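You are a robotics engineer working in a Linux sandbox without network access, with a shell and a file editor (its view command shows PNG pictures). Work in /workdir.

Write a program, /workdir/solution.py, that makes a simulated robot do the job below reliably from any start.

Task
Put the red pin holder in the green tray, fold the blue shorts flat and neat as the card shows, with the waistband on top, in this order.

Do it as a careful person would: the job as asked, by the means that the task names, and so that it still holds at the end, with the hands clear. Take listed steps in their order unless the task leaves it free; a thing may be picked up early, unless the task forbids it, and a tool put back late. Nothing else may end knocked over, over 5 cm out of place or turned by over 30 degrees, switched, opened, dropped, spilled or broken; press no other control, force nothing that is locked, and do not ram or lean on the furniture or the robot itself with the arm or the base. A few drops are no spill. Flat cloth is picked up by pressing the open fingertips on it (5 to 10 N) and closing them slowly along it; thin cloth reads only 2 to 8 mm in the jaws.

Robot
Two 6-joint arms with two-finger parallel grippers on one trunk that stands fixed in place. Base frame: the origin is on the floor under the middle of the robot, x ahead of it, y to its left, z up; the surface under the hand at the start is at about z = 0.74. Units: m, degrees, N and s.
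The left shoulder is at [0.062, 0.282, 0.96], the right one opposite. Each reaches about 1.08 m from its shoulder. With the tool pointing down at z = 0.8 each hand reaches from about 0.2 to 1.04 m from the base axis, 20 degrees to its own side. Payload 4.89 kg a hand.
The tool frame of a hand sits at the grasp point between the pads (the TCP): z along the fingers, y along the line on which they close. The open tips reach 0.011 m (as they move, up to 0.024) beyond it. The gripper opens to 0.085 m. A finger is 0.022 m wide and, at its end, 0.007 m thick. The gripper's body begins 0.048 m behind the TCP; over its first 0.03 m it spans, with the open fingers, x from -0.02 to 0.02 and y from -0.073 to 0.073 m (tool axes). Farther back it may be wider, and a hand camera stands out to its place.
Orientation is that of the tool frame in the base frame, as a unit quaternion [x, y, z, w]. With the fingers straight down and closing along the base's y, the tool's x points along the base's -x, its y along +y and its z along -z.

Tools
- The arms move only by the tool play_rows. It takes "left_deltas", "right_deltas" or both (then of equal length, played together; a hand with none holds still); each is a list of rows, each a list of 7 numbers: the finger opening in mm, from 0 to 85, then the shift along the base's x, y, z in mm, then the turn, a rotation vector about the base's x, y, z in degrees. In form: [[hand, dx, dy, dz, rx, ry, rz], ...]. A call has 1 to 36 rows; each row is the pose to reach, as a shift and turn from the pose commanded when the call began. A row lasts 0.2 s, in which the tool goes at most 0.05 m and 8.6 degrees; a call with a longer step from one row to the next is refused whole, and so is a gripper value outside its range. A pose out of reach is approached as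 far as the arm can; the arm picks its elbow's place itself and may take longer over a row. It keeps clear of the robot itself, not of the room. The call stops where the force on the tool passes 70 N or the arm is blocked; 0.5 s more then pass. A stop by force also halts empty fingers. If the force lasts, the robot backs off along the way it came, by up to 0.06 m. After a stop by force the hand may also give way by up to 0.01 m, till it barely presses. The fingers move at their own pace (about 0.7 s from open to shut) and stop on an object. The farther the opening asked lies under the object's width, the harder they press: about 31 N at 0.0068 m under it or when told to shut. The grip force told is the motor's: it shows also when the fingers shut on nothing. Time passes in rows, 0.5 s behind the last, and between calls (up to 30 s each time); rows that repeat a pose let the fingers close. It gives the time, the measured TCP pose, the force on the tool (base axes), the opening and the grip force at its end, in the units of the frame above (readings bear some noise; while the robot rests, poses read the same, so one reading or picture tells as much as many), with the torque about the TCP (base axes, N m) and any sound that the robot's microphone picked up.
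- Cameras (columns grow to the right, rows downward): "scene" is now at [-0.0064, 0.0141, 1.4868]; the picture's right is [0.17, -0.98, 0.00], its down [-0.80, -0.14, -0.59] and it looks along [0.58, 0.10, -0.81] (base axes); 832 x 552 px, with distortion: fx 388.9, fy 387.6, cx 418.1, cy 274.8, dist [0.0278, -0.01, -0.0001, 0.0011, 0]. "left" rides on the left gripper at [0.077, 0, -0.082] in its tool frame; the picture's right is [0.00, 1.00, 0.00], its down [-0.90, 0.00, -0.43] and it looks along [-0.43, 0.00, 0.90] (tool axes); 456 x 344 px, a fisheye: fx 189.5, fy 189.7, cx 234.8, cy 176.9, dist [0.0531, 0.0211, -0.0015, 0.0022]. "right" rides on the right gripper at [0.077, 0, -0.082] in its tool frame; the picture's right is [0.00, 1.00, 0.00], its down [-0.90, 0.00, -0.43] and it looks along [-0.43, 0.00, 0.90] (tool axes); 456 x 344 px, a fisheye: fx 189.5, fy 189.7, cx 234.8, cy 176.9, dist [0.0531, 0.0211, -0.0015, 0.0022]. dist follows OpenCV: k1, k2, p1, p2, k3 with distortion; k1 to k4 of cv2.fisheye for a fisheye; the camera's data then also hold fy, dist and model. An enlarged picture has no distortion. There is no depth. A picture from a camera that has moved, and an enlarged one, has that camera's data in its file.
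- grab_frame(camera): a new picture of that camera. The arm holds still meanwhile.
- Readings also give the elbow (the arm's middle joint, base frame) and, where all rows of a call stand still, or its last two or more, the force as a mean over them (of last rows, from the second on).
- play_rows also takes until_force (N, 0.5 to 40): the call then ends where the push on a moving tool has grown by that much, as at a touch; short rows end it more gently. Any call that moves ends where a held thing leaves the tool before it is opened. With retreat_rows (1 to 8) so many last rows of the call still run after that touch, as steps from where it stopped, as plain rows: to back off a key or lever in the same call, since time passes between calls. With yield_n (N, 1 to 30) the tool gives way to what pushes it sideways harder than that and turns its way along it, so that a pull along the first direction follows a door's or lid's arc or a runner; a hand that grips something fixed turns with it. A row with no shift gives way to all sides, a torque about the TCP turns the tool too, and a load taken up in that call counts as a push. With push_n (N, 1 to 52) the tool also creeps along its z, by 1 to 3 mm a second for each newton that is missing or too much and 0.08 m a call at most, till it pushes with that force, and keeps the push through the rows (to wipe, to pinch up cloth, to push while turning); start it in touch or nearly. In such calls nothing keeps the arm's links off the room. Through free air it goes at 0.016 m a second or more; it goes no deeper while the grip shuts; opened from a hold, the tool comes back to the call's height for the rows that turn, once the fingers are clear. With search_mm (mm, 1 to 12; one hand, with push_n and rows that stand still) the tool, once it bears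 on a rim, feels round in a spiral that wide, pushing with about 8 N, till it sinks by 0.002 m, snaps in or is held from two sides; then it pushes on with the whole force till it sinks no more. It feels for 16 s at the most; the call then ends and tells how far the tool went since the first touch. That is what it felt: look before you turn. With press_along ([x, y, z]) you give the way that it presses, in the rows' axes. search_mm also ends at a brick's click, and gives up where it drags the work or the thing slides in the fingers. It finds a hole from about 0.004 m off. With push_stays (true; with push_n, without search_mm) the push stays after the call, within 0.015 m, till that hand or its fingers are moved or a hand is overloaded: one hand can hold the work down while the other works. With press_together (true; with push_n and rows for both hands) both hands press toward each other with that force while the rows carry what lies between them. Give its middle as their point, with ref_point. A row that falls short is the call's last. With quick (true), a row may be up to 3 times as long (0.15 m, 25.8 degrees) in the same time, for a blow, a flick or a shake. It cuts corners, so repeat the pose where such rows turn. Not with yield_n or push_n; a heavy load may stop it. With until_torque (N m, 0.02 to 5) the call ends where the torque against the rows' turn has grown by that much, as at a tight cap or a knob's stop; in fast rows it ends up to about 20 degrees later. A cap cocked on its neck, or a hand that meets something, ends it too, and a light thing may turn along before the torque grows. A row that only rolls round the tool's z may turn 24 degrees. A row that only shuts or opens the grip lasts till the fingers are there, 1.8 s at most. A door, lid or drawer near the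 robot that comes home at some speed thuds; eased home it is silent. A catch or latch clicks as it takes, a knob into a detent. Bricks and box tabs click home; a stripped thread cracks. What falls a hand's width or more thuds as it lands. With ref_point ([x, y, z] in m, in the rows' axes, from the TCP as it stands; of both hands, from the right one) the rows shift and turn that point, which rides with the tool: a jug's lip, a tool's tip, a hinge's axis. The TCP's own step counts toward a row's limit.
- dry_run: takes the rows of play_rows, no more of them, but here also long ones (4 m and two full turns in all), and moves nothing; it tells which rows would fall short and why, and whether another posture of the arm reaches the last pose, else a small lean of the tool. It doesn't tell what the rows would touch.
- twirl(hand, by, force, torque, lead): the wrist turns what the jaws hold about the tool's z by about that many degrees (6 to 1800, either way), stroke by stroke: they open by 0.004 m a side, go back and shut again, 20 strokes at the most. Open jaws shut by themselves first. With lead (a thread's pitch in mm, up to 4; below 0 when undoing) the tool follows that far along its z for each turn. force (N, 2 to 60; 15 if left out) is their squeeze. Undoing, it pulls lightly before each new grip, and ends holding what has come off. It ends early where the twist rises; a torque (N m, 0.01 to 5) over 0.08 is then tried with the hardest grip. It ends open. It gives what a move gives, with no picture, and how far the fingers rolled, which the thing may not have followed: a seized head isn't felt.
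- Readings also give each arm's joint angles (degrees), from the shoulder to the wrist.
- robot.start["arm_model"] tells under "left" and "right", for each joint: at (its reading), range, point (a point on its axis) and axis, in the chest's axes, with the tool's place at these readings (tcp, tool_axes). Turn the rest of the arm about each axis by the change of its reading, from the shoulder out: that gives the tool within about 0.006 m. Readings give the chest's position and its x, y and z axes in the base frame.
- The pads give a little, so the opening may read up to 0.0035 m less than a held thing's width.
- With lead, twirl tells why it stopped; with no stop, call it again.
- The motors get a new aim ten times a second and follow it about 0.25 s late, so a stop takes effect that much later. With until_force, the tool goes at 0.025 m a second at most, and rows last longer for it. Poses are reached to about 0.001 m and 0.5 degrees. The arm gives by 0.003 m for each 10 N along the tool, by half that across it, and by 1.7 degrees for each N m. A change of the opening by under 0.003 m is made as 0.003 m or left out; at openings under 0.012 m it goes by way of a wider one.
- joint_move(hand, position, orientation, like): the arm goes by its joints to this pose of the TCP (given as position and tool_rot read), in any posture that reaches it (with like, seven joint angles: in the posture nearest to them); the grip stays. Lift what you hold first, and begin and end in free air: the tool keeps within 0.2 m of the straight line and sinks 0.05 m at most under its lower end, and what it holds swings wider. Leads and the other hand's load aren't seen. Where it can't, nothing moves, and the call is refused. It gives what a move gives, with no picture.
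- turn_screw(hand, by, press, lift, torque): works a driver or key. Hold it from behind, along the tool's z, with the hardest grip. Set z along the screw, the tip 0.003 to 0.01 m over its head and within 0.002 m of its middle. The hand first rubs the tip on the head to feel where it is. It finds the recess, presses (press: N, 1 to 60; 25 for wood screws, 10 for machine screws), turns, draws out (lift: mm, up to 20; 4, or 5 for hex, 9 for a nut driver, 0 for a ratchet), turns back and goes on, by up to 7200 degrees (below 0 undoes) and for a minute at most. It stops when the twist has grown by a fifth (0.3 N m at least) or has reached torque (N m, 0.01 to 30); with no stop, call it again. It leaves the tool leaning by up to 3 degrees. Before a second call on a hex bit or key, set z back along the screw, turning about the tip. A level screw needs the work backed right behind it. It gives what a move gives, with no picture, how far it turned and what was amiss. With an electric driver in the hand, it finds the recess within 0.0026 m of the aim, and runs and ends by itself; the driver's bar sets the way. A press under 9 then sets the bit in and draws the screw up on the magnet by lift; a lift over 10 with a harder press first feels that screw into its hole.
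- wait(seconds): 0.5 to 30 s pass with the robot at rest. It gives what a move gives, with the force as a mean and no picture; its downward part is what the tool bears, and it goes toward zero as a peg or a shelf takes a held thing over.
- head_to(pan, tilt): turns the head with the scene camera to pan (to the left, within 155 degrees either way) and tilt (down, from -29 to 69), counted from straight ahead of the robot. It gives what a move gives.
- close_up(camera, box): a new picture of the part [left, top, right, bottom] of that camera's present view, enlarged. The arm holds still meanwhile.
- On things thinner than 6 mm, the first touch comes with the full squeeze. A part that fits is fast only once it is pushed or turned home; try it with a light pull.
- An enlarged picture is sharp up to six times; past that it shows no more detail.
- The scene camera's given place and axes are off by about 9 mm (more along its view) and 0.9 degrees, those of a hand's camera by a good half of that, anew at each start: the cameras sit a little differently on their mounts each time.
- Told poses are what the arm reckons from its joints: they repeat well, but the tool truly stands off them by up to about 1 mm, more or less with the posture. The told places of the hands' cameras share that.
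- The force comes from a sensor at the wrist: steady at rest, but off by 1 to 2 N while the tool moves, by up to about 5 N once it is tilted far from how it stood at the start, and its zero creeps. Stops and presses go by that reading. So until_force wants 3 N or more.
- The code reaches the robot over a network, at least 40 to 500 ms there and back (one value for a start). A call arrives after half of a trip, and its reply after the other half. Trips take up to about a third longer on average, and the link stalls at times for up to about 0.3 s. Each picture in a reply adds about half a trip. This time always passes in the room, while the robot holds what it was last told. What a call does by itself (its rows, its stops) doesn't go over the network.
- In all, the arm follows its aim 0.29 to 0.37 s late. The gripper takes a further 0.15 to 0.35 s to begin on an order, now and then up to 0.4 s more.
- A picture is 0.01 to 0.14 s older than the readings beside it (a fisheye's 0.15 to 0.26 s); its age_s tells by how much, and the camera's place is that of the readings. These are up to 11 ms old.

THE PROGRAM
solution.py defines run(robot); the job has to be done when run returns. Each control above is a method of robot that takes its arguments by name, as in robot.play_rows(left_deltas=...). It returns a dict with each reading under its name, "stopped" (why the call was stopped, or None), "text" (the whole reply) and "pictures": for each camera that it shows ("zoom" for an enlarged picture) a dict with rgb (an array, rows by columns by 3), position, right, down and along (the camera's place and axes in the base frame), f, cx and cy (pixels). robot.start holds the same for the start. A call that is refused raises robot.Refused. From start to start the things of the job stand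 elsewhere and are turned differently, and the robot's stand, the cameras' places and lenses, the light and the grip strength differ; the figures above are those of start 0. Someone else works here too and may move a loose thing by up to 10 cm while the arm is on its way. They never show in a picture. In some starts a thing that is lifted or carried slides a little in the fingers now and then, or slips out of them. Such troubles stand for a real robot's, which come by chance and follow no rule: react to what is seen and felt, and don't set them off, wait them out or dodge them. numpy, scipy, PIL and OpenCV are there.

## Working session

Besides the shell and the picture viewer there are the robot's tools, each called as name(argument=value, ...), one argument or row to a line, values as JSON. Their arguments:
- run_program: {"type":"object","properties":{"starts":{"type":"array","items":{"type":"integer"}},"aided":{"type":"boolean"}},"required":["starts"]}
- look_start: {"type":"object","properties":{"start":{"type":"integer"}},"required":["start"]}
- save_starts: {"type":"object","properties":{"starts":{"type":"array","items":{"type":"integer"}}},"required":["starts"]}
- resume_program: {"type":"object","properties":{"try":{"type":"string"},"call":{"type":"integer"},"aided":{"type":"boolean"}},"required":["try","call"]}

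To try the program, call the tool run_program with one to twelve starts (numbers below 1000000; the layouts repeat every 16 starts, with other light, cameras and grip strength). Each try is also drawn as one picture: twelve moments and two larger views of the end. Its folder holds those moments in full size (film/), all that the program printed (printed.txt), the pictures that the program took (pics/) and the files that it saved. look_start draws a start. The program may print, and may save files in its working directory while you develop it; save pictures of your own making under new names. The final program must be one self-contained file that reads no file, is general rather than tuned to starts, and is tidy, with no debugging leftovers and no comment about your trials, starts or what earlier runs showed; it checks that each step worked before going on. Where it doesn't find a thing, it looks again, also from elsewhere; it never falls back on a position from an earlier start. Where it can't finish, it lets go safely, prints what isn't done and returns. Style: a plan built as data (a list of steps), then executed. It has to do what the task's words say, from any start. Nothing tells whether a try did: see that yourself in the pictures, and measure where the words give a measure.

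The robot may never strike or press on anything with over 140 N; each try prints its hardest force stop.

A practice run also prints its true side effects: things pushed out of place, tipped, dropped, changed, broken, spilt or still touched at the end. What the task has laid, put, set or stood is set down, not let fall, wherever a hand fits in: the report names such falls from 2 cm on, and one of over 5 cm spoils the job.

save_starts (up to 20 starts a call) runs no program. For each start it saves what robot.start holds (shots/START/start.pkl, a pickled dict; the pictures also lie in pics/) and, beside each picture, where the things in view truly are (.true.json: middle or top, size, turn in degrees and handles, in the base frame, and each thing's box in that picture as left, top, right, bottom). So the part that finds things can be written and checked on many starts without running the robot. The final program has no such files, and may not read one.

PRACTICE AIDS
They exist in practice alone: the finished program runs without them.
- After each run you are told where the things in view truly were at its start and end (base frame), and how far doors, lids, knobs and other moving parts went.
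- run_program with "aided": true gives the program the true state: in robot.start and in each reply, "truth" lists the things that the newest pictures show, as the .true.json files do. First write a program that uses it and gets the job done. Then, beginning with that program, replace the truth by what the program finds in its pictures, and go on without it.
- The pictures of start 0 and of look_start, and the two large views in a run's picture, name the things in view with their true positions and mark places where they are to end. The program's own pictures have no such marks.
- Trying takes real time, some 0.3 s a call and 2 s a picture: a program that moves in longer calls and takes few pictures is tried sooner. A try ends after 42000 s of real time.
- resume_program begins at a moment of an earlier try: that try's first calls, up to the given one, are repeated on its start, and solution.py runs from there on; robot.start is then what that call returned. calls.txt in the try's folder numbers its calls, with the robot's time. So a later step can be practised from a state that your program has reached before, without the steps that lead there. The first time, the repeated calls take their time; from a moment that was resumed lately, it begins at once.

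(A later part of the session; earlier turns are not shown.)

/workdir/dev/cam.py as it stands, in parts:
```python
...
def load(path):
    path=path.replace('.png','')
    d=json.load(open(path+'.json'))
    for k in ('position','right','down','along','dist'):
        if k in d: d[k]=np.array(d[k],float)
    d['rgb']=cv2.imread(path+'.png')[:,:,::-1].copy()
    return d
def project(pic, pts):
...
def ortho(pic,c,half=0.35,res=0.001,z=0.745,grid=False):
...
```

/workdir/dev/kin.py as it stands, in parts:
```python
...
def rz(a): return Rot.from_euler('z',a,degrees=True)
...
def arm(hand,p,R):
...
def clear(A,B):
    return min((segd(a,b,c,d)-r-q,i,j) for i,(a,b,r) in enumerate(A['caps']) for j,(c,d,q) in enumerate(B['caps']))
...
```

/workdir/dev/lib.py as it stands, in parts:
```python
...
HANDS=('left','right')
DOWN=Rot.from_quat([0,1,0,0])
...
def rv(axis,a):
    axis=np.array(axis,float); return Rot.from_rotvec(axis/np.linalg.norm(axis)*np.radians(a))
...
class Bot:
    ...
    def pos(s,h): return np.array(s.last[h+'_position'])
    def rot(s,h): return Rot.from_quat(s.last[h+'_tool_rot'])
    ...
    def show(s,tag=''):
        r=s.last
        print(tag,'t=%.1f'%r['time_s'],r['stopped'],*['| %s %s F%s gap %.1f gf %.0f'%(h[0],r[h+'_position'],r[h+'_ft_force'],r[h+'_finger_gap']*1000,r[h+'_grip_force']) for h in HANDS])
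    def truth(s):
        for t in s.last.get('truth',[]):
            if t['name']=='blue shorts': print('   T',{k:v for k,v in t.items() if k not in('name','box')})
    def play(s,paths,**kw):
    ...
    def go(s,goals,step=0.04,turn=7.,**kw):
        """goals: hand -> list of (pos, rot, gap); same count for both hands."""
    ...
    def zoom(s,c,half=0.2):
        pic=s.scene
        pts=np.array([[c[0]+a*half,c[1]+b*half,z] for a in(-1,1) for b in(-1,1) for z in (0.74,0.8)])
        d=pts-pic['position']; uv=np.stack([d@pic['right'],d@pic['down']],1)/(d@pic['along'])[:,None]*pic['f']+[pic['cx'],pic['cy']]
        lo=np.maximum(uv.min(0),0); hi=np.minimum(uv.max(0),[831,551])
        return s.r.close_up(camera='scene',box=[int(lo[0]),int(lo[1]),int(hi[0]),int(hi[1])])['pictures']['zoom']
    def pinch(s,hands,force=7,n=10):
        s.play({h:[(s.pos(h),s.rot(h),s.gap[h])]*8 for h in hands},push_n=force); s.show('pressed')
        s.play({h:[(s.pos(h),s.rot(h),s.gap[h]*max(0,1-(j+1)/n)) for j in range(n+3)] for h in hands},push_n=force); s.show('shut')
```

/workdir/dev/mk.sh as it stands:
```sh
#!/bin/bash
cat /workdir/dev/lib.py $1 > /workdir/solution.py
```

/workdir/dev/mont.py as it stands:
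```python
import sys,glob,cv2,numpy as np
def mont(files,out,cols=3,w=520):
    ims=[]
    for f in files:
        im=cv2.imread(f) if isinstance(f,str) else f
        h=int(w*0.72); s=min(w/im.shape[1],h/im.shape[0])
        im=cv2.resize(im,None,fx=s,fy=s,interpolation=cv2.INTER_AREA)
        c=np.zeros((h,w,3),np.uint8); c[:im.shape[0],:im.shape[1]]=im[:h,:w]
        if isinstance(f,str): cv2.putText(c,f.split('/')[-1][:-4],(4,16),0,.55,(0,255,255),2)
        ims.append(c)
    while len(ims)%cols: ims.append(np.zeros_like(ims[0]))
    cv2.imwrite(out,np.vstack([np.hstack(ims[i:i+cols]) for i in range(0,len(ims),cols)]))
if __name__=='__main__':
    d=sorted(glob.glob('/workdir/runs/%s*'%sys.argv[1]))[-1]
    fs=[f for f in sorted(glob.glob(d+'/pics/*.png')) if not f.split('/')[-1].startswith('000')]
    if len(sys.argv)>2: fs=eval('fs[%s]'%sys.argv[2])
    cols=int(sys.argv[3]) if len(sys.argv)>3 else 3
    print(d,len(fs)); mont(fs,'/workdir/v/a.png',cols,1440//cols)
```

View /workdir/v/a.png

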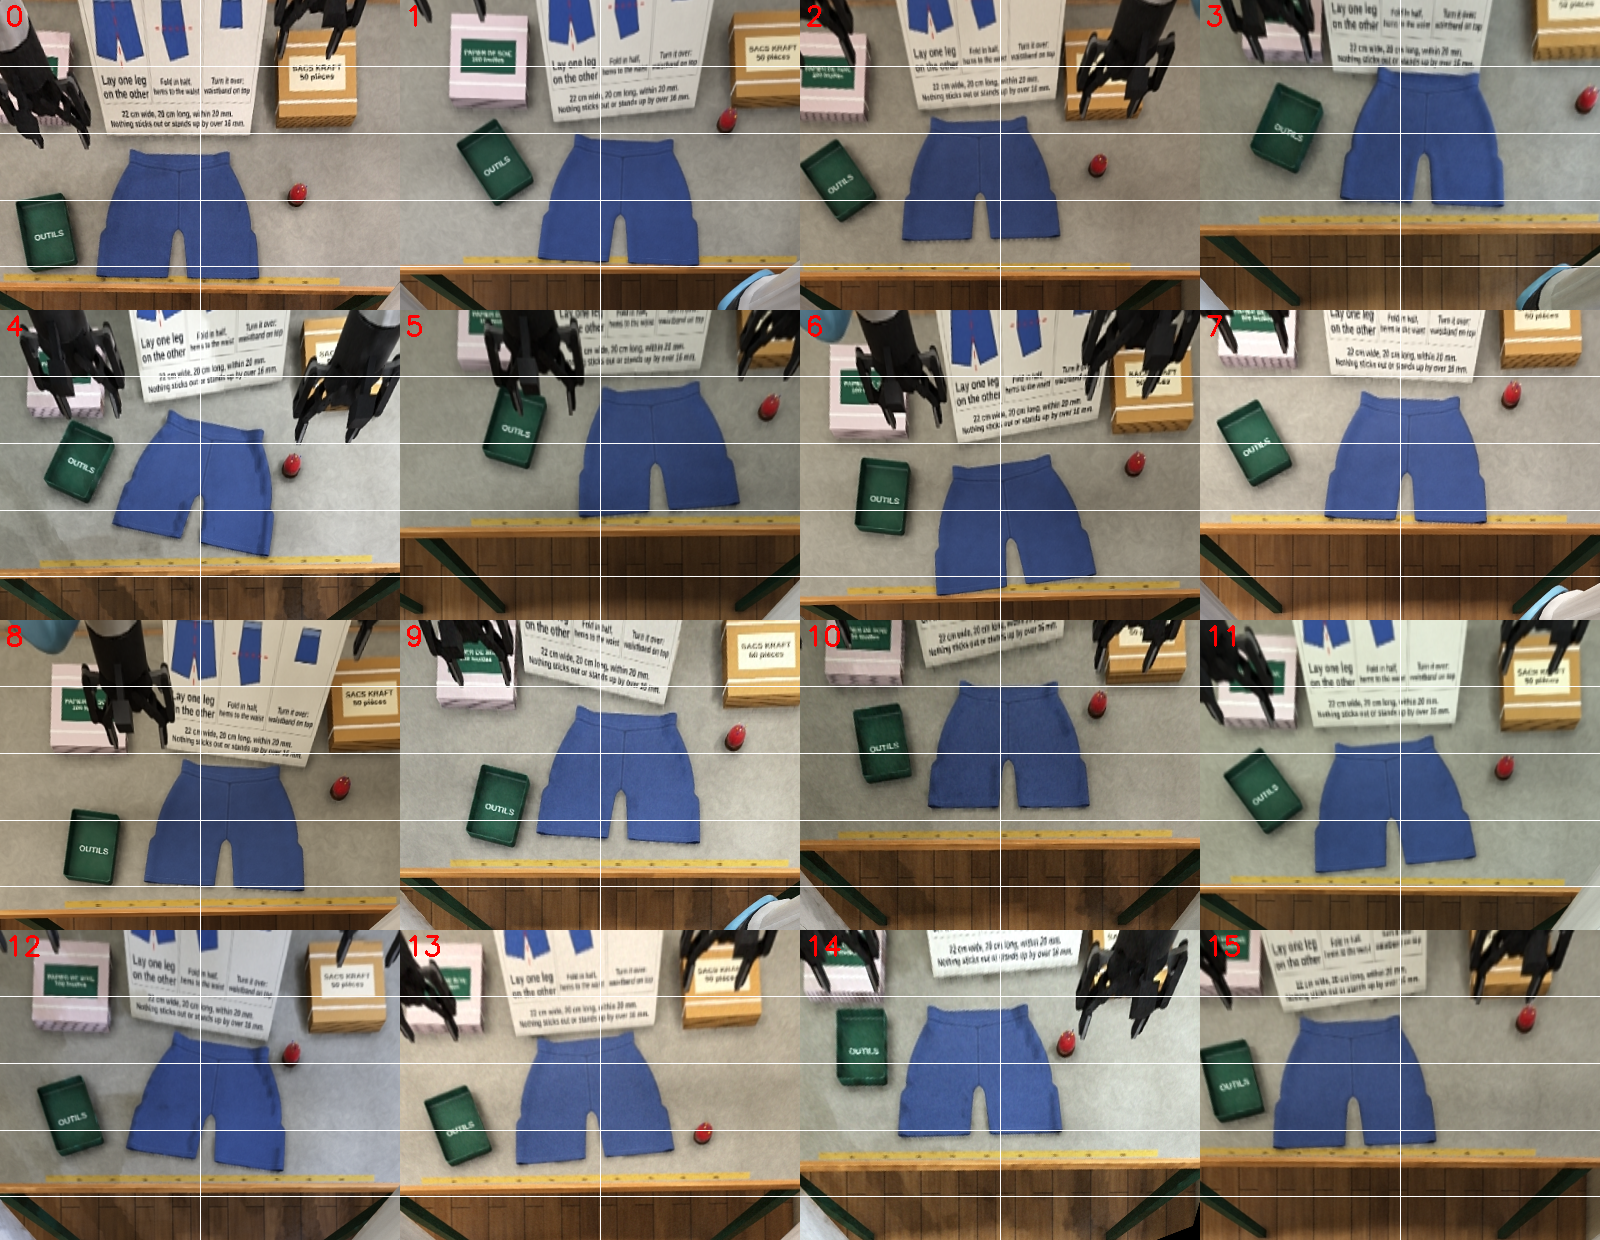

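```bash
cd /workdir; python3 - <<'EOF'
s=open('dev/lib.py').read()
i=s.index("    def pinch(")
s=s[:i]+'''    def pinch(s,hands,force=7,n=3,hold=6):
        s.play({h:[(s.pos(h),s.rot(h),s.gap[h])]*hold+[(s.pos(h),s.rot(h),s.gap[h]*max(0,1-(j+1)/n)) for j in range(n)] for h in hands},push_n=force); s.show('shut')
T0=time.time()
'''
s=s.replace("print(tag,'t=%.1f'%r['time_s'],r['stopped'],","print(tag,'t=%.1f real %.0f'%(r['time_s'],time.time()-T0),(r['stopped'] or '')[:40],")
s=s.replace("print('   T',{k:v for k,v in t.items() if k not in('name','box')})","print('   T',t['own_corners'],'neck',t['neck'],'top',t['top_z'],'open',t['lies_open'])")
open('dev/lib.py','w').write(s)
EOF
cat > dev/e2.py <<'EOF'
def arc(a,b,lift,n,R0,R1,g=0):
    a=np.array(a,float);b=np.array(b,float); w=(R1*R0.inv()).as_rotvec(); out=[]
    for t in np.linspace(0,1,n+1)[1:]:
        s=(1-np.cos(np.pi*t))/2; s=0.5*s+0.5*t
        tri=1-abs(2*s-1); cir=np.sqrt(max(0,1-(2*s-1)**2))
        p=a+(b-a)*s+[0,0,lift*(0.5*tri+0.5*cir)]
        out.append((p,Rot.from_rotvec(w*s)*R0,g))
    return out
def run(robot):
    b=Bot(robot); b.scene=robot.start['pictures']['scene']
    N=np.array([0.383,0.300]); F=np.array([0.712,0.206]); G=32
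    b.go({'right':[([0.40,0.0,0.88],DOWN,G),([*N,0.80],DOWN,G),([*N,0.773],DOWN,G)],'left':[([0.68,0.25,0.9],DOWN,G),([*F,0.80],DOWN,G),([*F,0.777],DOWN,G)]},step=0.045); b.show('above')
    b.pinch(HANDS); b.truth()
    b.zoom((0.55,0.2),0.2)
    R1=rv([1,0,0],45)*DOWN
    P={'right':arc(b.pos('right'),[N[0],0.16-N[1]+0.0,0.772],0.19,24,DOWN,R1),'left':arc(b.pos('left'),[F[0],0.16-F[1],0.778],0.11,24,DOWN,DOWN)}
    b.play({h:p[:12] for h,p in P.items()}); b.show('mid'); b.truth(); b.zoom((0.55,0.08),0.25)
    b.play({h:p[12:] for h,p in P.items()}); b.show('end'); b.truth(); b.zoom((0.55,0.0),0.22)
    robot.grab_frame(camera='left');robot.grab_frame(camera='right')
    b.go({h:[(None,None,24),(b.pos(h)-b.rot(h).apply([0,0,0.05]),None,24)] for h in HANDS},step=0.02); b.show('open'); b.truth()
    b.go({'right':[([0.45,-0.3,0.95],DOWN,None)],'left':[([0.6,0.15,1.0],DOWN,None)]},step=0.045); b.show('away'); b.truth()
    b.zoom((0.55,-0.04),0.2)
    robot.grab_frame(camera='left')
EOF
dev/mk.sh dev/e2.py
```

```text
(no output)
```

run_program(
  starts=[0],
  aided=true,
)

```text
start 0: the program ran to its end; ended at 21 s after 13 calls; force stops 0; side effects: none; picture: runs/004_start0/film.png
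truly, at the start (base frame, m): red pin holder middle [0.605, -0.266, 0.758], turned -45.0 degrees; green tray top [0.486, 0.463, 0.744], turned -79.0 degrees; blue shorts middle [0.547, 0.08, 0.743], its own corners (two of the hem, then the upper outer ends) [[0.366, 0.32, 0.748], [0.365, -0.16, 0.748], [0.729, -0.068, 0.748], [0.729, 0.224, 0.752]], the middle of its top edge [0.73, 0.08, 0.742], 100% lying open; green tray middle [0.486, 0.463, 0.752], turned -79.0 degrees; folding card middle [0.881, 0.085, 0.873], turned -89.0 degrees; paper bag pack middle [0.935, -0.31, 0.755], turned -88.0 degrees
truly, at the end (base frame, m): red pin holder middle [0.605, -0.266, 0.758], turned -45.0 degrees; green tray top [0.486, 0.463, 0.744], turned -79.0 degrees; blue shorts middle [0.551, -0.025, 0.746], its own corners (two of the hem, then the upper outer ends) [[0.37, -0.158, 0.757], [0.367, -0.149, 0.742], [0.732, -0.061, 0.744], [0.725, -0.065, 0.769]], the middle of its top edge [0.734, 0.07, 0.758], 52% lying open; folding card middle [0.881, 0.085, 0.873], turned -89.0 degrees; green tray middle [0.486, 0.463, 0.752], turned -79.0 degrees
above t=4.1 real 11  | l [0.7122, 0.2059, 0.777] F[-0.2, 0.6, 0.7] gap 32.4 gf 0 | r [0.3829, 0.2996, 0.7729] F[-0.2, 0.6, -0.4] gap 32.4 gf 0
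shut t=8.2 real 65  | l [0.7123, 0.2058, 0.7673] F[-1.9, 1.1, 7.4] gap 8.2 gf 21 | r [0.3838, 0.2999, 0.7666] F[0.9, -1.3, 7.5] gap 4.3 gf 31
   T [[0.369, 0.313, 0.741], [0.369, -0.152, 0.747], [0.729, -0.056, 0.747], [0.729, 0.215, 0.741]] neck [0.729, 0.091, 0.742] top 0.754 open 0.99
mid t=11.8 real 128  | l [0.7122, 0.0798, 0.8798] F[-0.6, 1.1, -0.6] gap 7.4 gf 20 | r [0.3822, 0.0796, 0.9551] F[-0.4, 0.4, -1.7] gap 3.9 gf 31
   T [[0.365, 0.102, 0.928], [0.367, -0.148, 0.746], [0.731, -0.06, 0.746], [0.727, 0.088, 0.849]] neck [0.735, 0.085, 0.743] top 0.943 open 0.61
end t=15.3 real 187  | l [0.7118, -0.0458, 0.7782] F[-0.9, 0.4, 0.1] gap 7.4 gf 20 | r [0.3834, -0.1397, 0.7728] F[-1.8, 0.1, -0.6] gap 3.9 gf 31
   T [[0.366, -0.109, 0.758], [0.367, -0.148, 0.746], [0.732, -0.061, 0.744], [0.726, -0.036, 0.749]] neck [0.735, 0.069, 0.756] top 0.765 open 0.5
open t=18.4 real 246  | l [0.7115, -0.0456, 0.8281] F[-0.1, 0.4, 0.1] gap 23.8 gf 0 | r [0.3829, -0.1749, 0.8076] F[-2.0, 0.3, -0.9] gap 24.2 gf 0
   T [[0.37, -0.158, 0.756], [0.367, -0.149, 0.742], [0.732, -0.061, 0.744], [0.725, -0.065, 0.77]] neck [0.734, 0.07, 0.758] top 0.77 open 0.52
away t=20.6 real 259  | l [0.6002, 0.1503, 1.0001] F[0.1, 0.2, -0.3] gap 23.8 gf 0 | r [0.4505, -0.2998, 0.9502] F[-0.2, 0.3, -0.4] gap 24.2 gf 0
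   T [[0.37, -0.158, 0.757], [0.367, -0.149, 0.742], [0.732, -0.061, 0.744], [0.725, -0.065, 0.769]] neck [0.734, 0.07, 0.758] top 0.769 open 0.52
```

```bash
cd /workdir; d=$(ls -d runs/* | tail -1); head -c 1500 $d/printed.txt; python3 dev/mont.py $(basename $d)
```

```text
above t=4.1 real 11  | l [0.7122, 0.2059, 0.777] F[-0.2, 0.6, 0.7] gap 32.4 gf 0 | r [0.3829, 0.2996, 0.7729] F[-0.2, 0.6, -0.4] gap 32.4 gf 0
shut t=8.2 real 65  | l [0.7123, 0.2058, 0.7673] F[-1.9, 1.1, 7.4] gap 8.2 gf 21 | r [0.3838, 0.2999, 0.7666] F[0.9, -1.3, 7.5] gap 4.3 gf 31
   T [[0.369, 0.313, 0.741], [0.369, -0.152, 0.747], [0.729, -0.056, 0.747], [0.729, 0.215, 0.741]] neck [0.729, 0.091, 0.742] top 0.754 open 0.99
mid t=11.8 real 128  | l [0.7122, 0.0798, 0.8798] F[-0.6, 1.1, -0.6] gap 7.4 gf 20 | r [0.3822, 0.0796, 0.9551] F[-0.4, 0.4, -1.7] gap 3.9 gf 31
   T [[0.365, 0.102, 0.928], [0.367, -0.148, 0.746], [0.731, -0.06, 0.746], [0.727, 0.088, 0.849]] neck [0.735, 0.085, 0.743] top 0.943 open 0.61
end t=15.3 real 187  | l [0.7118, -0.0458, 0.7782] F[-0.9, 0.4, 0.1] gap 7.4 gf 20 | r [0.3834, -0.1397, 0.7728] F[-1.8, 0.1, -0.6] gap 3.9 gf 31
   T [[0.366, -0.109, 0.758], [0.367, -0.148, 0.746], [0.732, -0.061, 0.744], [0.726, -0.036, 0.749]] neck [0.735, 0.069, 0.756] top 0.765 open 0.5
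open t=18.4 real 246  | l [0.7115, -0.0456, 0.8281] F[-0.1, 0.4, 0.1] gap 23.8 gf 0 | r [0.3829, -0.1749, 0.8076] F[-2.0, 0.3, -0.9] gap 24.2 gf 0
   T [[0.37, -0.158, 0.756], [0.367, -0.149, 0.742], [0.732, -0.061, 0.744], [0.725, -0.065, 0.77]] neck [0.734, 0.07, 0.758] top 0.77 open 0.52
away t=20.6 real 259  | l [0.6002, 0.1503, 1.0001] F[0.1, 0.2, -0.3] gap 23.8 gf 0 | r [0.4505, -0.2998, 0.9502] F[-0.2, 0.3, -0.4] gap 24.2 gf 0
   T [[0.37, -0.158, 0.757], [0.367, -0.149, /workdir/runs/004_start0 7
```

View /workdir/v/a.png

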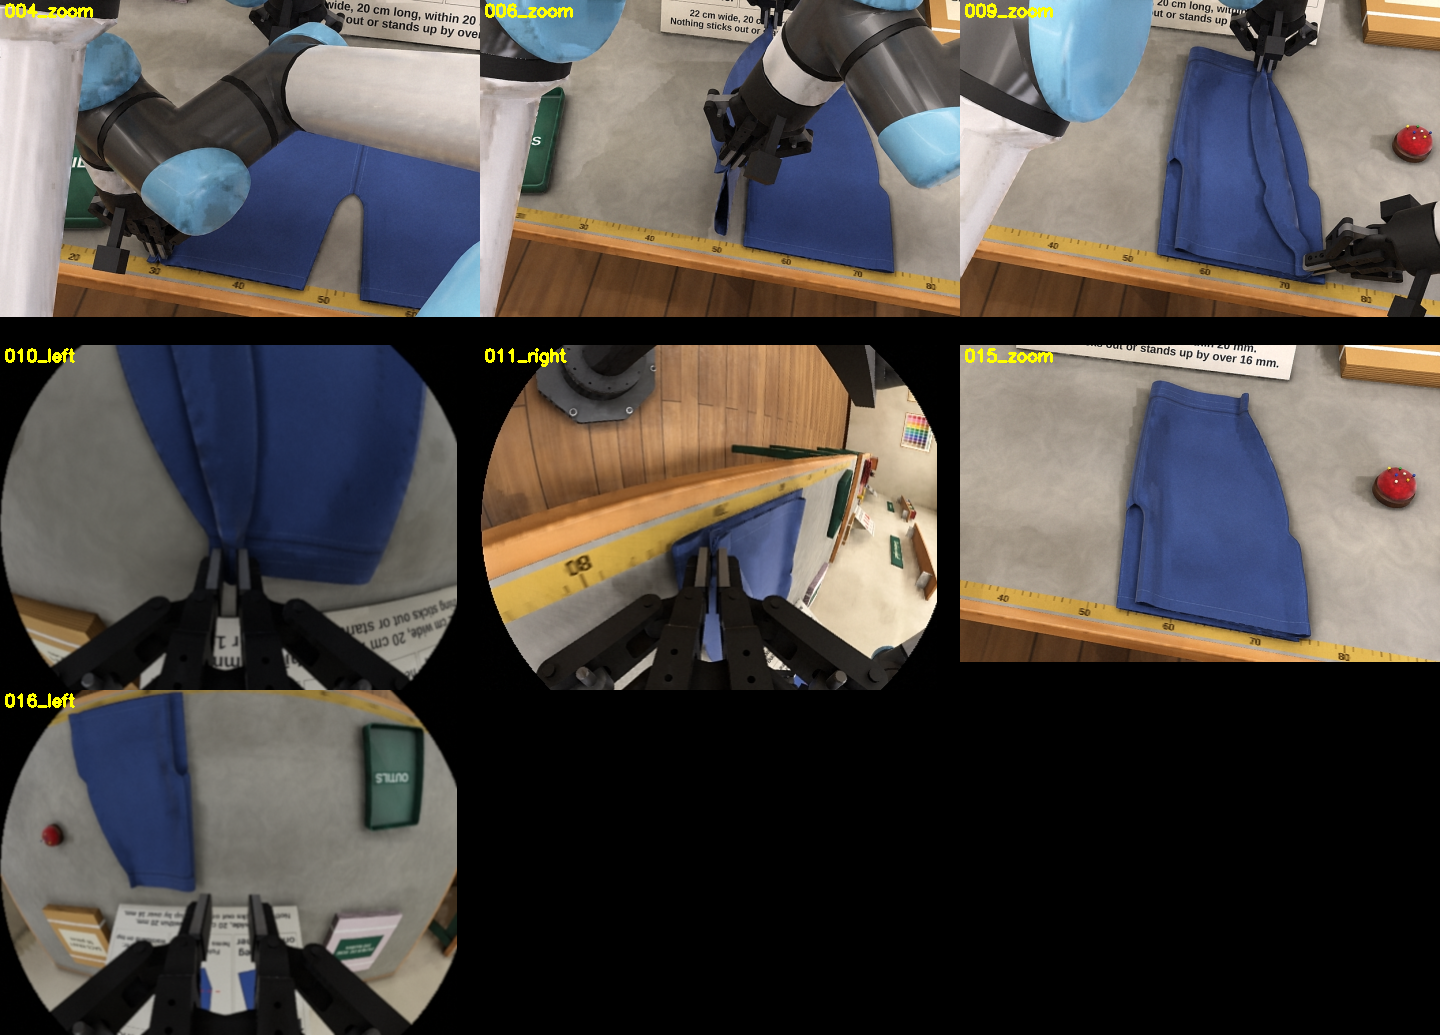

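```bash
cd /workdir; cat > dev/layouts.py <<'EOF'
import json,numpy as np
EDGE=[.335,.37,.36,.495,.41,.535,.335,.53,.325,.43,.52,.375,.425,.44,.49,.495]
def layout(i):
    t=json.load(open(f'/workdir/shots/{i}/pics/000_scene.true.json'))['things']
    c=np.array([x for x in t if x['name']=='blue shorts'][0]['own_corners'])[:,:2]
    hem=(c[0]+c[1])/2; v=c[0]-c[1]; v/=np.linalg.norm(v); u=np.array([v[1],-v[0]])
    pin=[x for x in t if x['name']=='red pin holder'][0]['centre']
    tray=[x for x in t if x['name']=='green tray' and 'centre' in x][0]
    return dict(hem=hem,u=u,v=v,phi=np.degrees(np.arctan2(u[1],u[0])),pin=pin,tray=tray['centre'],tray_yaw=tray['yaw'],edge=EDGE[i])
EOF
cat > dev/reach1.py <<'EOF'
from kin import *; from layouts import *
import itertools
def best(hem,phi,tN=30,tF=0,leans=(0,15,30)):
    u=np.array([np.cos(np.radians(phi)),np.sin(np.radians(phi)),0]); v=np.cross(Z,u); o=np.array([*hem,0.77])
    out=[]
    for F,N in (('left','right'),('right','left')):
        for d in (1,-1):
            res=[]
            for lF,lN in itertools.product(leans,(-15,0,15)):
                m=1; c=1
                for s in (0,.5,1):
                    k=1-2*s; lift=1-abs(k)
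                    pF=o+0.347*u+d*k*0.128*v+Z*0.11*lift; pN=o+0.018*u+d*k*0.22*v+Z*0.19*lift
                    RF=rv(u,d*tF*s)*rv(v,-lF)*rz(phi)*DOWN; RN=rv(u,d*tN*s)*rv(v,-lN)*rz(phi)*DOWN
                    A,B=arm(F,pF,RF),arm(N,pN,RN)
                    m=min(m,A['spare'],B['spare']); c=min(c,clear(A,B)[0])
                res.append((min(m,c,0.03)-0.0001*(abs(lF)+abs(lN)),round(m,3),round(c,3),F[0],d,lF,lN))
            out.append(max(res))
    return sorted(out,reverse=True)
if __name__=='__main__':
  for i in range(16):
    L=layout(i); print(i,L['hem'].round(2),round(L['phi']),*[tuple(float(x) if not isinstance(x,(str,int)) else x for x in o[1:]) for o in best(L['hem'],L['phi'])[:3]])
EOF
cd dev; python3 reach1.py; cd ..
cat >> dev/lib.py <<'EOF'
def arc(a,b,lift,n,R0,R1,g=0,round_=0.5):
    a=np.array(a,float);b=np.array(b,float); w=(R1*R0.inv()).as_rotvec(); out=[]
    for t in np.linspace(0,1,n+1)[1:]:
        s=(1-np.cos(np.pi*t))/2; s=0.5*s+0.5*t
        tri=1-abs(2*s-1); cir=np.sqrt(max(0,1-(2*s-1)**2))
        p=a+(b-a)*s+[0,0,lift*((1-round_)*tri+round_*cir)]
        out.append((p,Rot.from_rotvec(w*s)*R0,g))
    return out
EOF
cat > dev/e3.py <<'EOF'
def run(robot):
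    b=Bot(robot); b.scene=robot.grab_frame(camera='scene')['pictures']['scene']
    G=40; RL=rz(-90)*DOWN; RR=rz(90)*DOWN
    L=np.array([0.385,0.015]); R=np.array([0.385,-0.128])
    b.go({'right':[([*R,0.83],RR,G),([*R,0.774],RR,G)],'left':[([*L,0.83],RL,G),([*L,0.774],RL,G)]},step=0.045,turn=8); b.show('above')
    b.pinch(HANDS); b.truth()
    b.zoom((0.42,-0.05),0.12)
    robot.grab_frame(camera='left');robot.grab_frame(camera='right')
    T=rv([0,1,0],20)
    P={h:arc(b.pos(h),b.pos(h)+[0.305,0.01,0.012],0.14,22,b.rot(h),T*b.rot(h)) for h in HANDS}
    b.play({h:p[:11] for h,p in P.items()}); b.show('mid'); b.truth(); b.zoom((0.58,-0.04),0.2)
    b.play({h:p[11:] for h,p in P.items()}); b.show('end'); b.truth(); b.zoom((0.62,-0.04),0.16)
    b.go({h:[(None,None,24),(b.pos(h)-b.rot(h).apply([0,0,0.05]),None,24)] for h in HANDS},step=0.02); b.show('open'); b.truth()
    b.go({'right':[([0.62,-0.26,0.88],RR,None)],'left':[([0.62,0.18,0.88],RL,None)]},step=0.045); b.show('away'); b.truth()
    b.zoom((0.62,-0.04),0.15)
    robot.grab_frame(camera='left');robot.grab_frame(camera='right')
EOF
dev/mk.sh dev/e3.py
```

```text
0 [0.37 0.08] 0 (0.122, 0.059, 'l', 1, 0, 0) (0.063, 0.056, 'r', -1, 15, 0) (0.063, 0.033, 'r', 1, 15, 15)
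1 [ 0.4  -0.06] -3 (0.087, 0.061, 'r', -1, 0, 0) (0.042, 0.047, 'l', 1, 15, 0) (0.042, 0.03, 'l', -1, 15, 15)
2 [0.5  0.05] 1 (0.051, 0.049, 'l', 1, 15, 15) (0.023, 0.029, 'l', -1, 30, 15) (0.018, 0.043, 'r', -1, 30, 15)
3 [ 0.56 -0.08] -3 (0.015, 0.027, 'r', -1, 15, 15) (-0.017, 0.017, 'r', 1, 15, 15) (-0.044, 0.006, 'l', 1, 30, 0)
4 [0.52 0.04] -13 (0.025, 0.048, 'r', 1, 30, 15) (0.025, 0.046, 'r', -1, 30, 15) (-0.024, -0.013, 'l', -1, 15, 15)
5 [ 0.59 -0.17] 4 (-0.027, -0.037, 'r', -1, 15, 15) (-0.118, 0.013, 'l', 1, 30, 0) (-0.118, -0.079, 'l', -1, 30, 0)
6 [ 0.37 -0.06] 6 (0.098, 0.045, 'r', -1, 0, 0) (0.048, 0.09, 'l', 1, 0, 0) (0.048, 0.043, 'l', -1, 0, 0)
7 [ 0.55 -0.02] -2 (0.022, 0.021, 'r', -1, 30, 15) (0.022, 0.01, 'r', 1, 30, 15) (-0.004, 0.013, 'l', 1, 30, 15)
8 [ 0.41 -0.08] -4 (0.093, 0.06, 'r', -1, 0, 0) (0.06, 0.046, 'l', 1, 30, 15) (0.024, 0.031, 'l', -1, 15, 15)
9 [ 0.53 -0.05] -3 (0.058, 0.025, 'r', -1, 30, 15) (0.023, 0.026, 'r', 1, 30, 15) (-0.006, -0.002, 'l', 1, 30, 0)
10 [ 0.64 -0.01] 0 (-0.056, -0.015, 'r', -1, 30, 0) (-0.056, -0.036, 'r', 1, 30, 15) (-0.069, -0.009, 'l', 1, 30, 0)
11 [0.46 0.01] 6 (0.062, 0.047, 'l', 1, 15, 0) (0.038, 0.045, 'r', -1, 15, 15) (0.062, 0.029, 'l', -1, 15, 15)
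12 [ 0.52 -0.03] -8 (0.031, 0.035, 'r', -1, 15, 0) (0.031, 0.031, 'r', 1, 15, 15) (0.015, 0.003, 'l', -1, 30, 15)
13 [0.52 0.02] 4 (0.05, 0.039, 'l', 1, 30, 15) (0.05, 0.029, 'l', -1, 30, 15) (0.021, 0.013, 'r', -1, 30, 15)
14 [0.57 0.07] 1 (-0.003, 0.013, 'l', 1, 15, 15) (-0.024, 0.019, 'l', -1, 15, 15) (-0.047, 0.009, 'r', -1, 30, 0)
15 [0.53 0.13] 2 (0.048, 0.024, 'l', 1, 15, 15) (-0.058, -0.033, 'l', -1, 0, 15) (-0.061, 0.015, 'r', -1, 30, 0)
```

resume_program(
  try="runs/004_start0",
  call=13,
  aided=true,
)

```text
start 0: the program ran to its end; ended at 47 s after 15 calls; force stops 0; side effects: none; picture: runs/005_start0/film.png
truly, at the start (base frame, m): red pin holder middle [0.605, -0.266, 0.758], turned -45.0 degrees; green tray top [0.486, 0.463, 0.744], turned -79.0 degrees; blue shorts middle [0.547, 0.08, 0.743], its own corners (two of the hem, then the upper outer ends) [[0.366, 0.32, 0.748], [0.365, -0.16, 0.748], [0.729, -0.068, 0.748], [0.729, 0.224, 0.752]], the middle of its top edge [0.73, 0.08, 0.742], 100% lying open; green tray middle [0.486, 0.463, 0.752], turned -79.0 degrees; folding card middle [0.881, 0.085, 0.873], turned -89.0 degrees; paper bag pack middle [0.935, -0.31, 0.755], turned -88.0 degrees
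truly, at the end (base frame, m): red pin holder middle [0.605, -0.266, 0.758], turned -45.0 degrees; green tray top [0.486, 0.463, 0.744], turned -79.0 degrees; blue shorts middle [0.627, -0.027, 0.751], its own corners (two of the hem, then the upper outer ends) [[0.721, -0.14, 0.751], [0.691, -0.129, 0.768], [0.719, -0.07, 0.742], [0.713, -0.081, 0.759]], the middle of its top edge [0.724, 0.062, 0.757], 29% lying open; folding card middle [0.881, 0.085, 0.873], turned -89.0 degrees; green tray middle [0.486, 0.463, 0.752], turned -79.0 degrees; paper bag pack middle [0.935, -0.31, 0.755], turned -88.0 degrees
above t=25.3 real 330  | l [0.3851, 0.0147, 0.7739] F[0.0, 0.1, 0.2] gap 40.6 gf 0 | r [0.3849, -0.1277, 0.7737] F[0.0, 0.6, -0.2] gap 40.2 gf 0
shut t=33.9 real 527  | l [0.3855, 0.0147, 0.7678] F[-0.9, -1.2, 7.4] gap 3.9 gf 10 | r [0.3858, -0.1274, 0.768] F[2.2, 0.6, 6.9] gap 5.5 gf 21
   T [[0.374, -0.142, 0.757], [0.376, -0.141, 0.741], [0.719, -0.071, 0.744], [0.711, -0.073, 0.77]] neck [0.724, 0.06, 0.76] top 0.77 open 0.5
mid t=37.9 real 636  | l [0.5376, 0.0204, 0.9112] F[-0.8, -0.2, -0.8] gap 3.5 gf 10 | r [0.5375, -0.1226, 0.9109] F[-0.9, 1.2, -0.8] gap 5.5 gf 20
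   T [[0.526, -0.142, 0.903], [0.522, -0.134, 0.887], [0.719, -0.071, 0.744], [0.711, -0.073, 0.77]] neck [0.724, 0.061, 0.76] top 0.912 open 0.31
end t=41.3 real 714  | l [0.6908, 0.0247, 0.7805] F[-0.5, -0.3, 0.4] gap 3.5 gf 10 | r [0.6909, -0.1174, 0.7805] F[-1.0, 1.5, 0.3] gap 5.1 gf 20
   T [[0.679, -0.137, 0.775], [0.671, -0.129, 0.761], [0.719, -0.07, 0.743], [0.711, -0.081, 0.762]] neck [0.723, 0.061, 0.759] top 0.788 open 0.28
open t=43.9 real 760  | l [0.7076, 0.0254, 0.8274] F[-0.4, -0.1, -1.1] gap 23.8 gf 0 | r [0.7073, -0.1181, 0.8271] F[-0.8, 0.9, -0.4] gap 24.6 gf 0
   T [[0.721, -0.14, 0.751], [0.691, -0.129, 0.768], [0.719, -0.07, 0.742], [0.713, -0.081, 0.759]] neck [0.724, 0.062, 0.757] top 0.782 open 0.29
away t=45.7 real 765  | l [0.6194, 0.1799, 0.88] F[-0.5, 0.4, 0.0] gap 23.8 gf 0 | r [0.6194, -0.2599, 0.8806] F[-0.3, 0.6, -0.8] gap 24.6 gf 0
   T [[0.721, -0.14, 0.751], [0.691, -0.129, 0.768], [0.719, -0.07, 0.742], [0.713, -0.081, 0.759]] neck [0.724, 0.062, 0.757] top 0.782 open 0.29
```

```bash
cd /workdir; d=$(ls -d runs/* | tail -1); cat $d/calls.txt | tr '\n' ';'; python3 dev/mont.py $(basename $d)
```

```text
1 4.1 s play_rows;2 8.2 s play_rows;3 8.4 s close_up;4 11.8 s play_rows;5 12.0 s close_up;6 15.3 s play_rows;7 15.6 s close_up;8 15.9 s grab_frame;9 16.2 s grab_frame;10 18.4 s play_rows;11 20.6 s play_rows;12 20.8 s close_up;13 21.1 s grab_frame;14 21.5 s grab_frame;15 25.3 s play_rows;16 33.9 s play_rows;17 34.1 s close_up;18 34.4 s grab_frame;19 34.8 s grab_frame;20 37.9 s play_rows;21 38.1 s close_up;22 41.3 s play_rows;23 41.5 s close_up;24 43.9 s play_rows;25 45.7 s play_rows;26 45.9 s close_up;27 46.3 s grab_frame;28 46.6 s grab_frame;/workdir/runs/005_start0 10
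```

View /workdir/v/a.png

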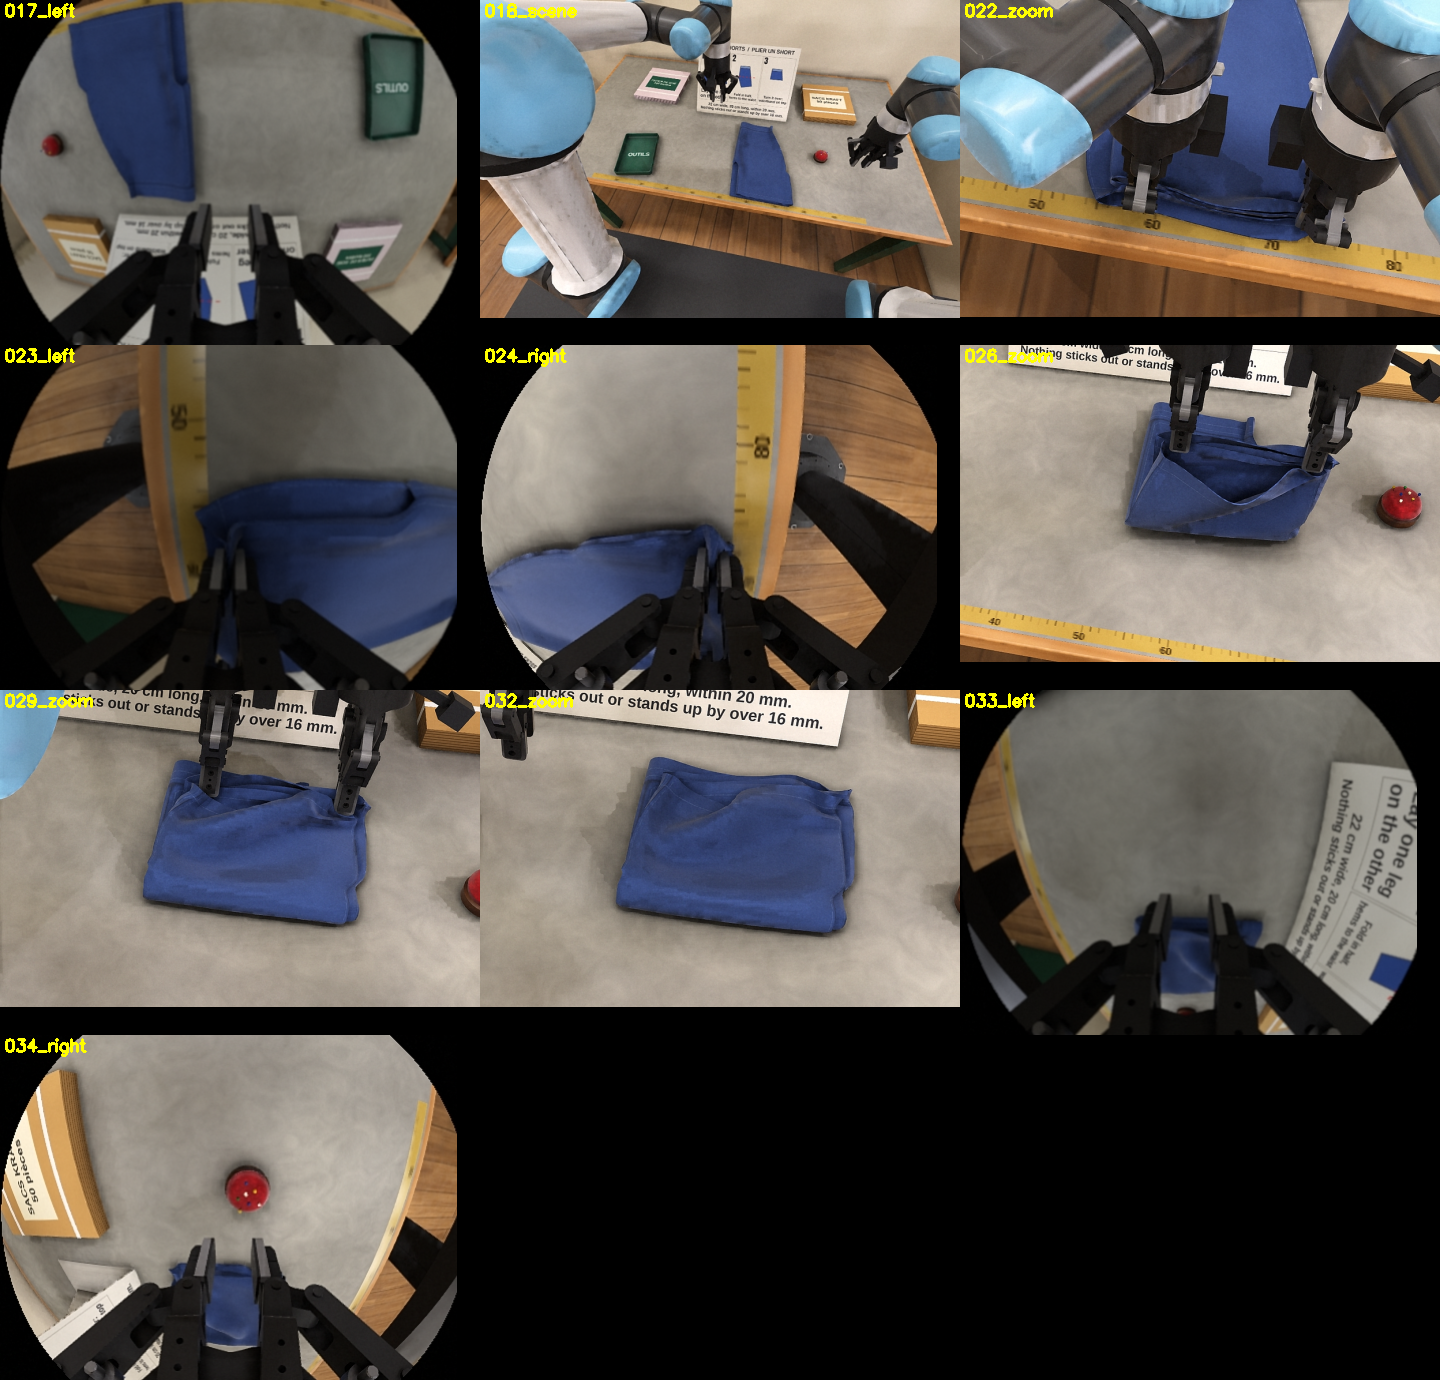

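```bash
cd /workdir/dev; python3 -c "
from cam import *
a=ortho(load('../runs/004_start0/pics/015_zoom'),(0.55,-0.06),0.21,0.0006,grid=True,z=0.748)
b=ortho(load('../runs/005_start0/pics/032_zoom'),(0.62,-0.06),0.14,0.0004,grid=True,z=0.755)
cv2.imwrite('../v/a.png',np.hstack([a,b]))
"
```

```text
(no output)
```

View /workdir/v/a.png

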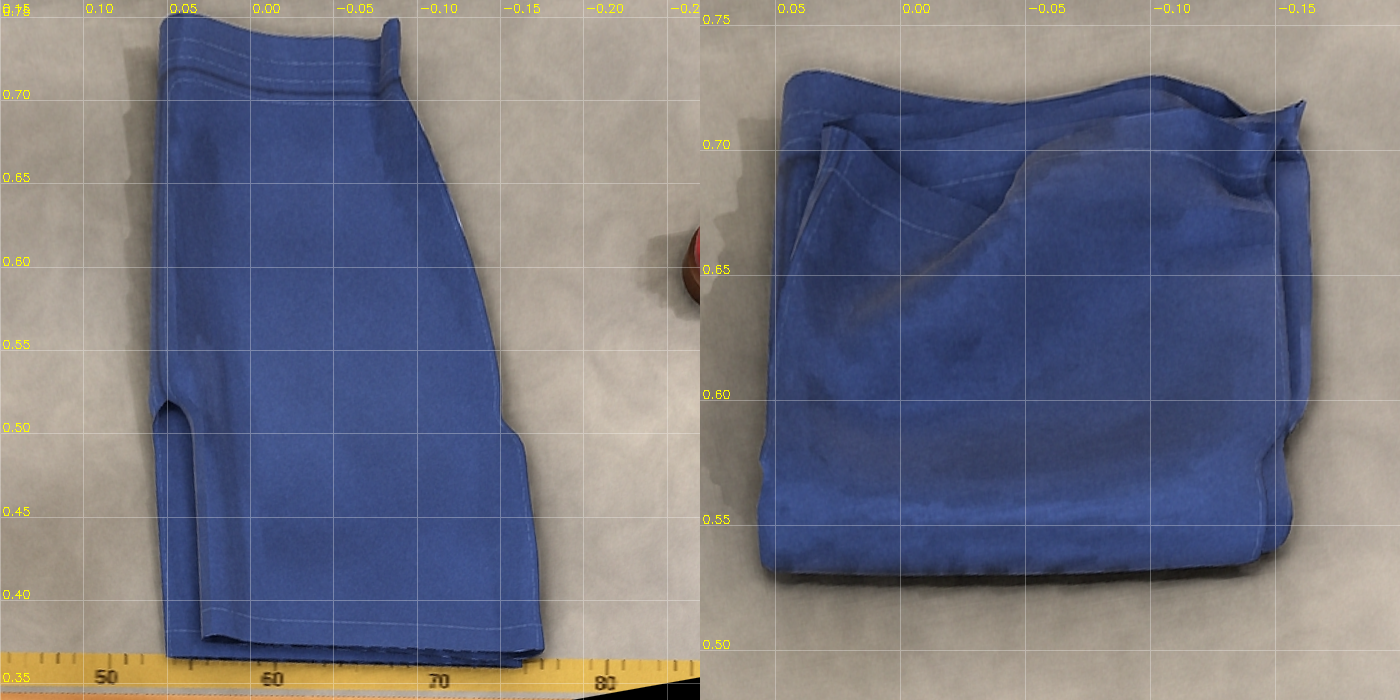

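```bash
cd /workdir; sed -n '/^def project/,/^def ortho/p' dev/cam.py | head -n -1 >> dev/lib.py
cat >> dev/lib.py <<'EOF'
def blue(rgb):
    r,g,b=[cv2.GaussianBlur(rgb[...,i].astype(np.float32),(0,0),1.0) for i in range(3)]
    return ((b-(r+g)/2)/(r+g+b+20)>0.09)&((b-g)>0.55*(b-r))
def outline(pic,c,z=0.745,half=0.3,off=(0,0)):
    n=int(2*half/0.001); xs=c[0]-half+np.arange(n)*.001; ys=c[1]-half+np.arange(n)*.001
    X,Y=np.meshgrid(xs,ys,indexing='ij'); uv=project(pic,np.stack([X,Y,0*X+z],-1)).astype(np.float32)
    m=cv2.remap(blue(pic['rgb']).astype(np.uint8),uv[...,0],uv[...,1],cv2.INTER_NEAREST)
    cs=cv2.findContours(m,cv2.RETR_EXTERNAL,cv2.CHAIN_APPROX_NONE)[0]; k=max(cs,key=cv2.contourArea)[:,0]
    return np.stack([xs[k[:,1]],ys[k[:,0]]],1)+off
def pinch2(b,inward,force=7,n=6,hold=5):
    P={}
    for h,d in inward.items():
        p,R,g=b.pos(h),b.rot(h),b.gap[h]; d=np.array(d,float)
        P[h]=[(p,R,g)]*hold+[(p+d*((g-4)/2000*min(1,(j+1)/n)+0.0003*max(0,j+1-n)),R,g*max(0,1-(j+1)/n)) for j in range(n+2)]
    b.play(P,push_n=force); b.show('shut')
EOF
cat > dev/e4.py <<'EOF'
def run(robot):
    b=Bot(robot); b.scene=robot.grab_frame(camera='scene')['pictures']['scene']; OFF=(-0.003,0.017)
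    G=40; RL=rz(-90)*DOWN; RR=rz(90)*DOWN
    b.go({'left':[([0.712,-0.03,0.82],DOWN,0),([0.712,-0.03,0.775],DOWN,0)]},step=0.045); b.truth()
    b.go({'left':[([0.712,-0.105,0.773],DOWN,0),([0.712,-0.105,0.81],DOWN,0),([0.712,0.06,0.81],DOWN,0)]},step=0.025); b.show('wiped'); b.truth(); b.zoom((0.7,-0.01),0.09)
    b.go({'left':[([0.712,0.06,0.767],DOWN,0),([0.712,0.06,0.767],DOWN,0),([0.712,0.06,0.83],DOWN,G)]},step=0.015); b.show('pressed'); b.truth(); b.zoom((0.7,-0.01),0.09)
    L=np.array([0.398,0.031]); R=np.array([0.397,-0.134])
    b.go({'right':[([*R,0.83],RR,G),([*R,0.772],RR,G)],'left':[([*L,0.83],RL,G),([*L,0.772],RL,G)]},step=0.045,turn=8); b.show('above')
    pinch2(b,{h:[1,0,0] for h in HANDS}); b.truth()
    b.zoom((0.42,-0.05),0.12)
    T=rv([0,1,0],20)
    sp={'left':0.003,'right':-0.003}
    P={h:arc(b.pos(h)+[0,sp[h],0],b.pos(h)+[0.285,sp[h],0.012],0.135,18,b.rot(h),T*b.rot(h)) for h in HANDS}
    b.play({h:p[:9] for h,p in P.items()}); b.show('mid'); b.truth(); b.zoom((0.58,-0.04),0.2)
    b.play({h:p[9:] for h,p in P.items()}); b.show('end'); b.truth(); b.zoom((0.62,-0.04),0.16)
    b.go({h:[(None,None,20),(b.pos(h)+[0.03,0,0.003],b.rot(h)*rv([1,0,0],0),20),(b.pos(h)+[0.03,0,0.06],None,20)] for h in HANDS},step=0.015); b.show('open'); b.truth()
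    b.go({'right':[([0.62,-0.26,0.88],RR,G)],'left':[([0.62,0.18,0.88],RL,G)]},step=0.045); b.show('away'); b.truth()
    o=outline(b.zoom((0.62,-0.04),0.15),(0.62,-0.04),z=0.75,half=0.16,off=OFF); print(o.min(0),o.max(0))
    x0=o[:,0].min(); near=o[o[:,0]<x0+0.035]; yl,yr=near[:,1].max()-0.02,near[:,1].min()+0.02
    xl=o[abs(o[:,1]-yl)<0.005][:,0].min(); xr=o[abs(o[:,1]-yr)<0.005][:,0].min()
    G=44; L=[xl+0.017,yl]; R=[xr+0.017,yr]; print(L,R)
    b.go({'right':[([*R,0.82],RR,G),([*R,0.774],RR,G)],'left':[([*L,0.82],RL,G),([*L,0.774],RL,G)]},step=0.035,turn=8); b.show('above')
    pinch2(b,{h:[0,0,0.01] for h in HANDS}); b.truth(); b.zoom((0.58,-0.04),0.13)
    p={h:b.pos(h) for h in HANDS}
    b.go({h:[(p[h]+[0.03,sp[h],0.10],None,0),(p[h]+[0.02,sp[h],0.2],None,0),(p[h]+[-0.09,sp[h],0.205],None,0)] for h in HANDS},step=0.025); b.show('up'); b.truth(); b.zoom((0.5,-0.04),0.2)
    T=rv([0,1,0],35)
    b.go({h:[(p[h]+[-0.04,sp[h],0.16],None,0),(p[h]+[0.12,sp[h],0.03],T*b.rot(h),0),(p[h]+[0.15,sp[h],0.012],None,0)] for h in HANDS},step=0.02); b.show('down'); b.truth(); b.zoom((0.6,-0.04),0.16)
    b.go({h:[(None,None,24),(b.pos(h)+[0.03,0,0.005],None,24),(b.pos(h)+[0.03,0,0.06],None,24)] for h in HANDS},step=0.015); b.show('open'); b.truth()
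    b.go({'right':[([0.62,-0.3,0.9],DOWN,G)],'left':[([0.55,-0.04,1.02],DOWN,85)]},step=0.045); b.show('away'); b.truth()
    robot.grab_frame(camera='left')
    b.go({'left':[([0.55,0.3,1.02],DOWN,85)]},step=0.045); b.show('away'); b.truth()
    o=outline(b.zoom((0.6,-0.04),0.15),(0.6,-0.04),z=0.75,half=0.16,off=OFF); print(o.min(0),o.max(0))
EOF
dev/mk.sh dev/e4.py; python3 -c "import ast;ast.parse(open('solution.py').read())"
```

```text
(no output)
```

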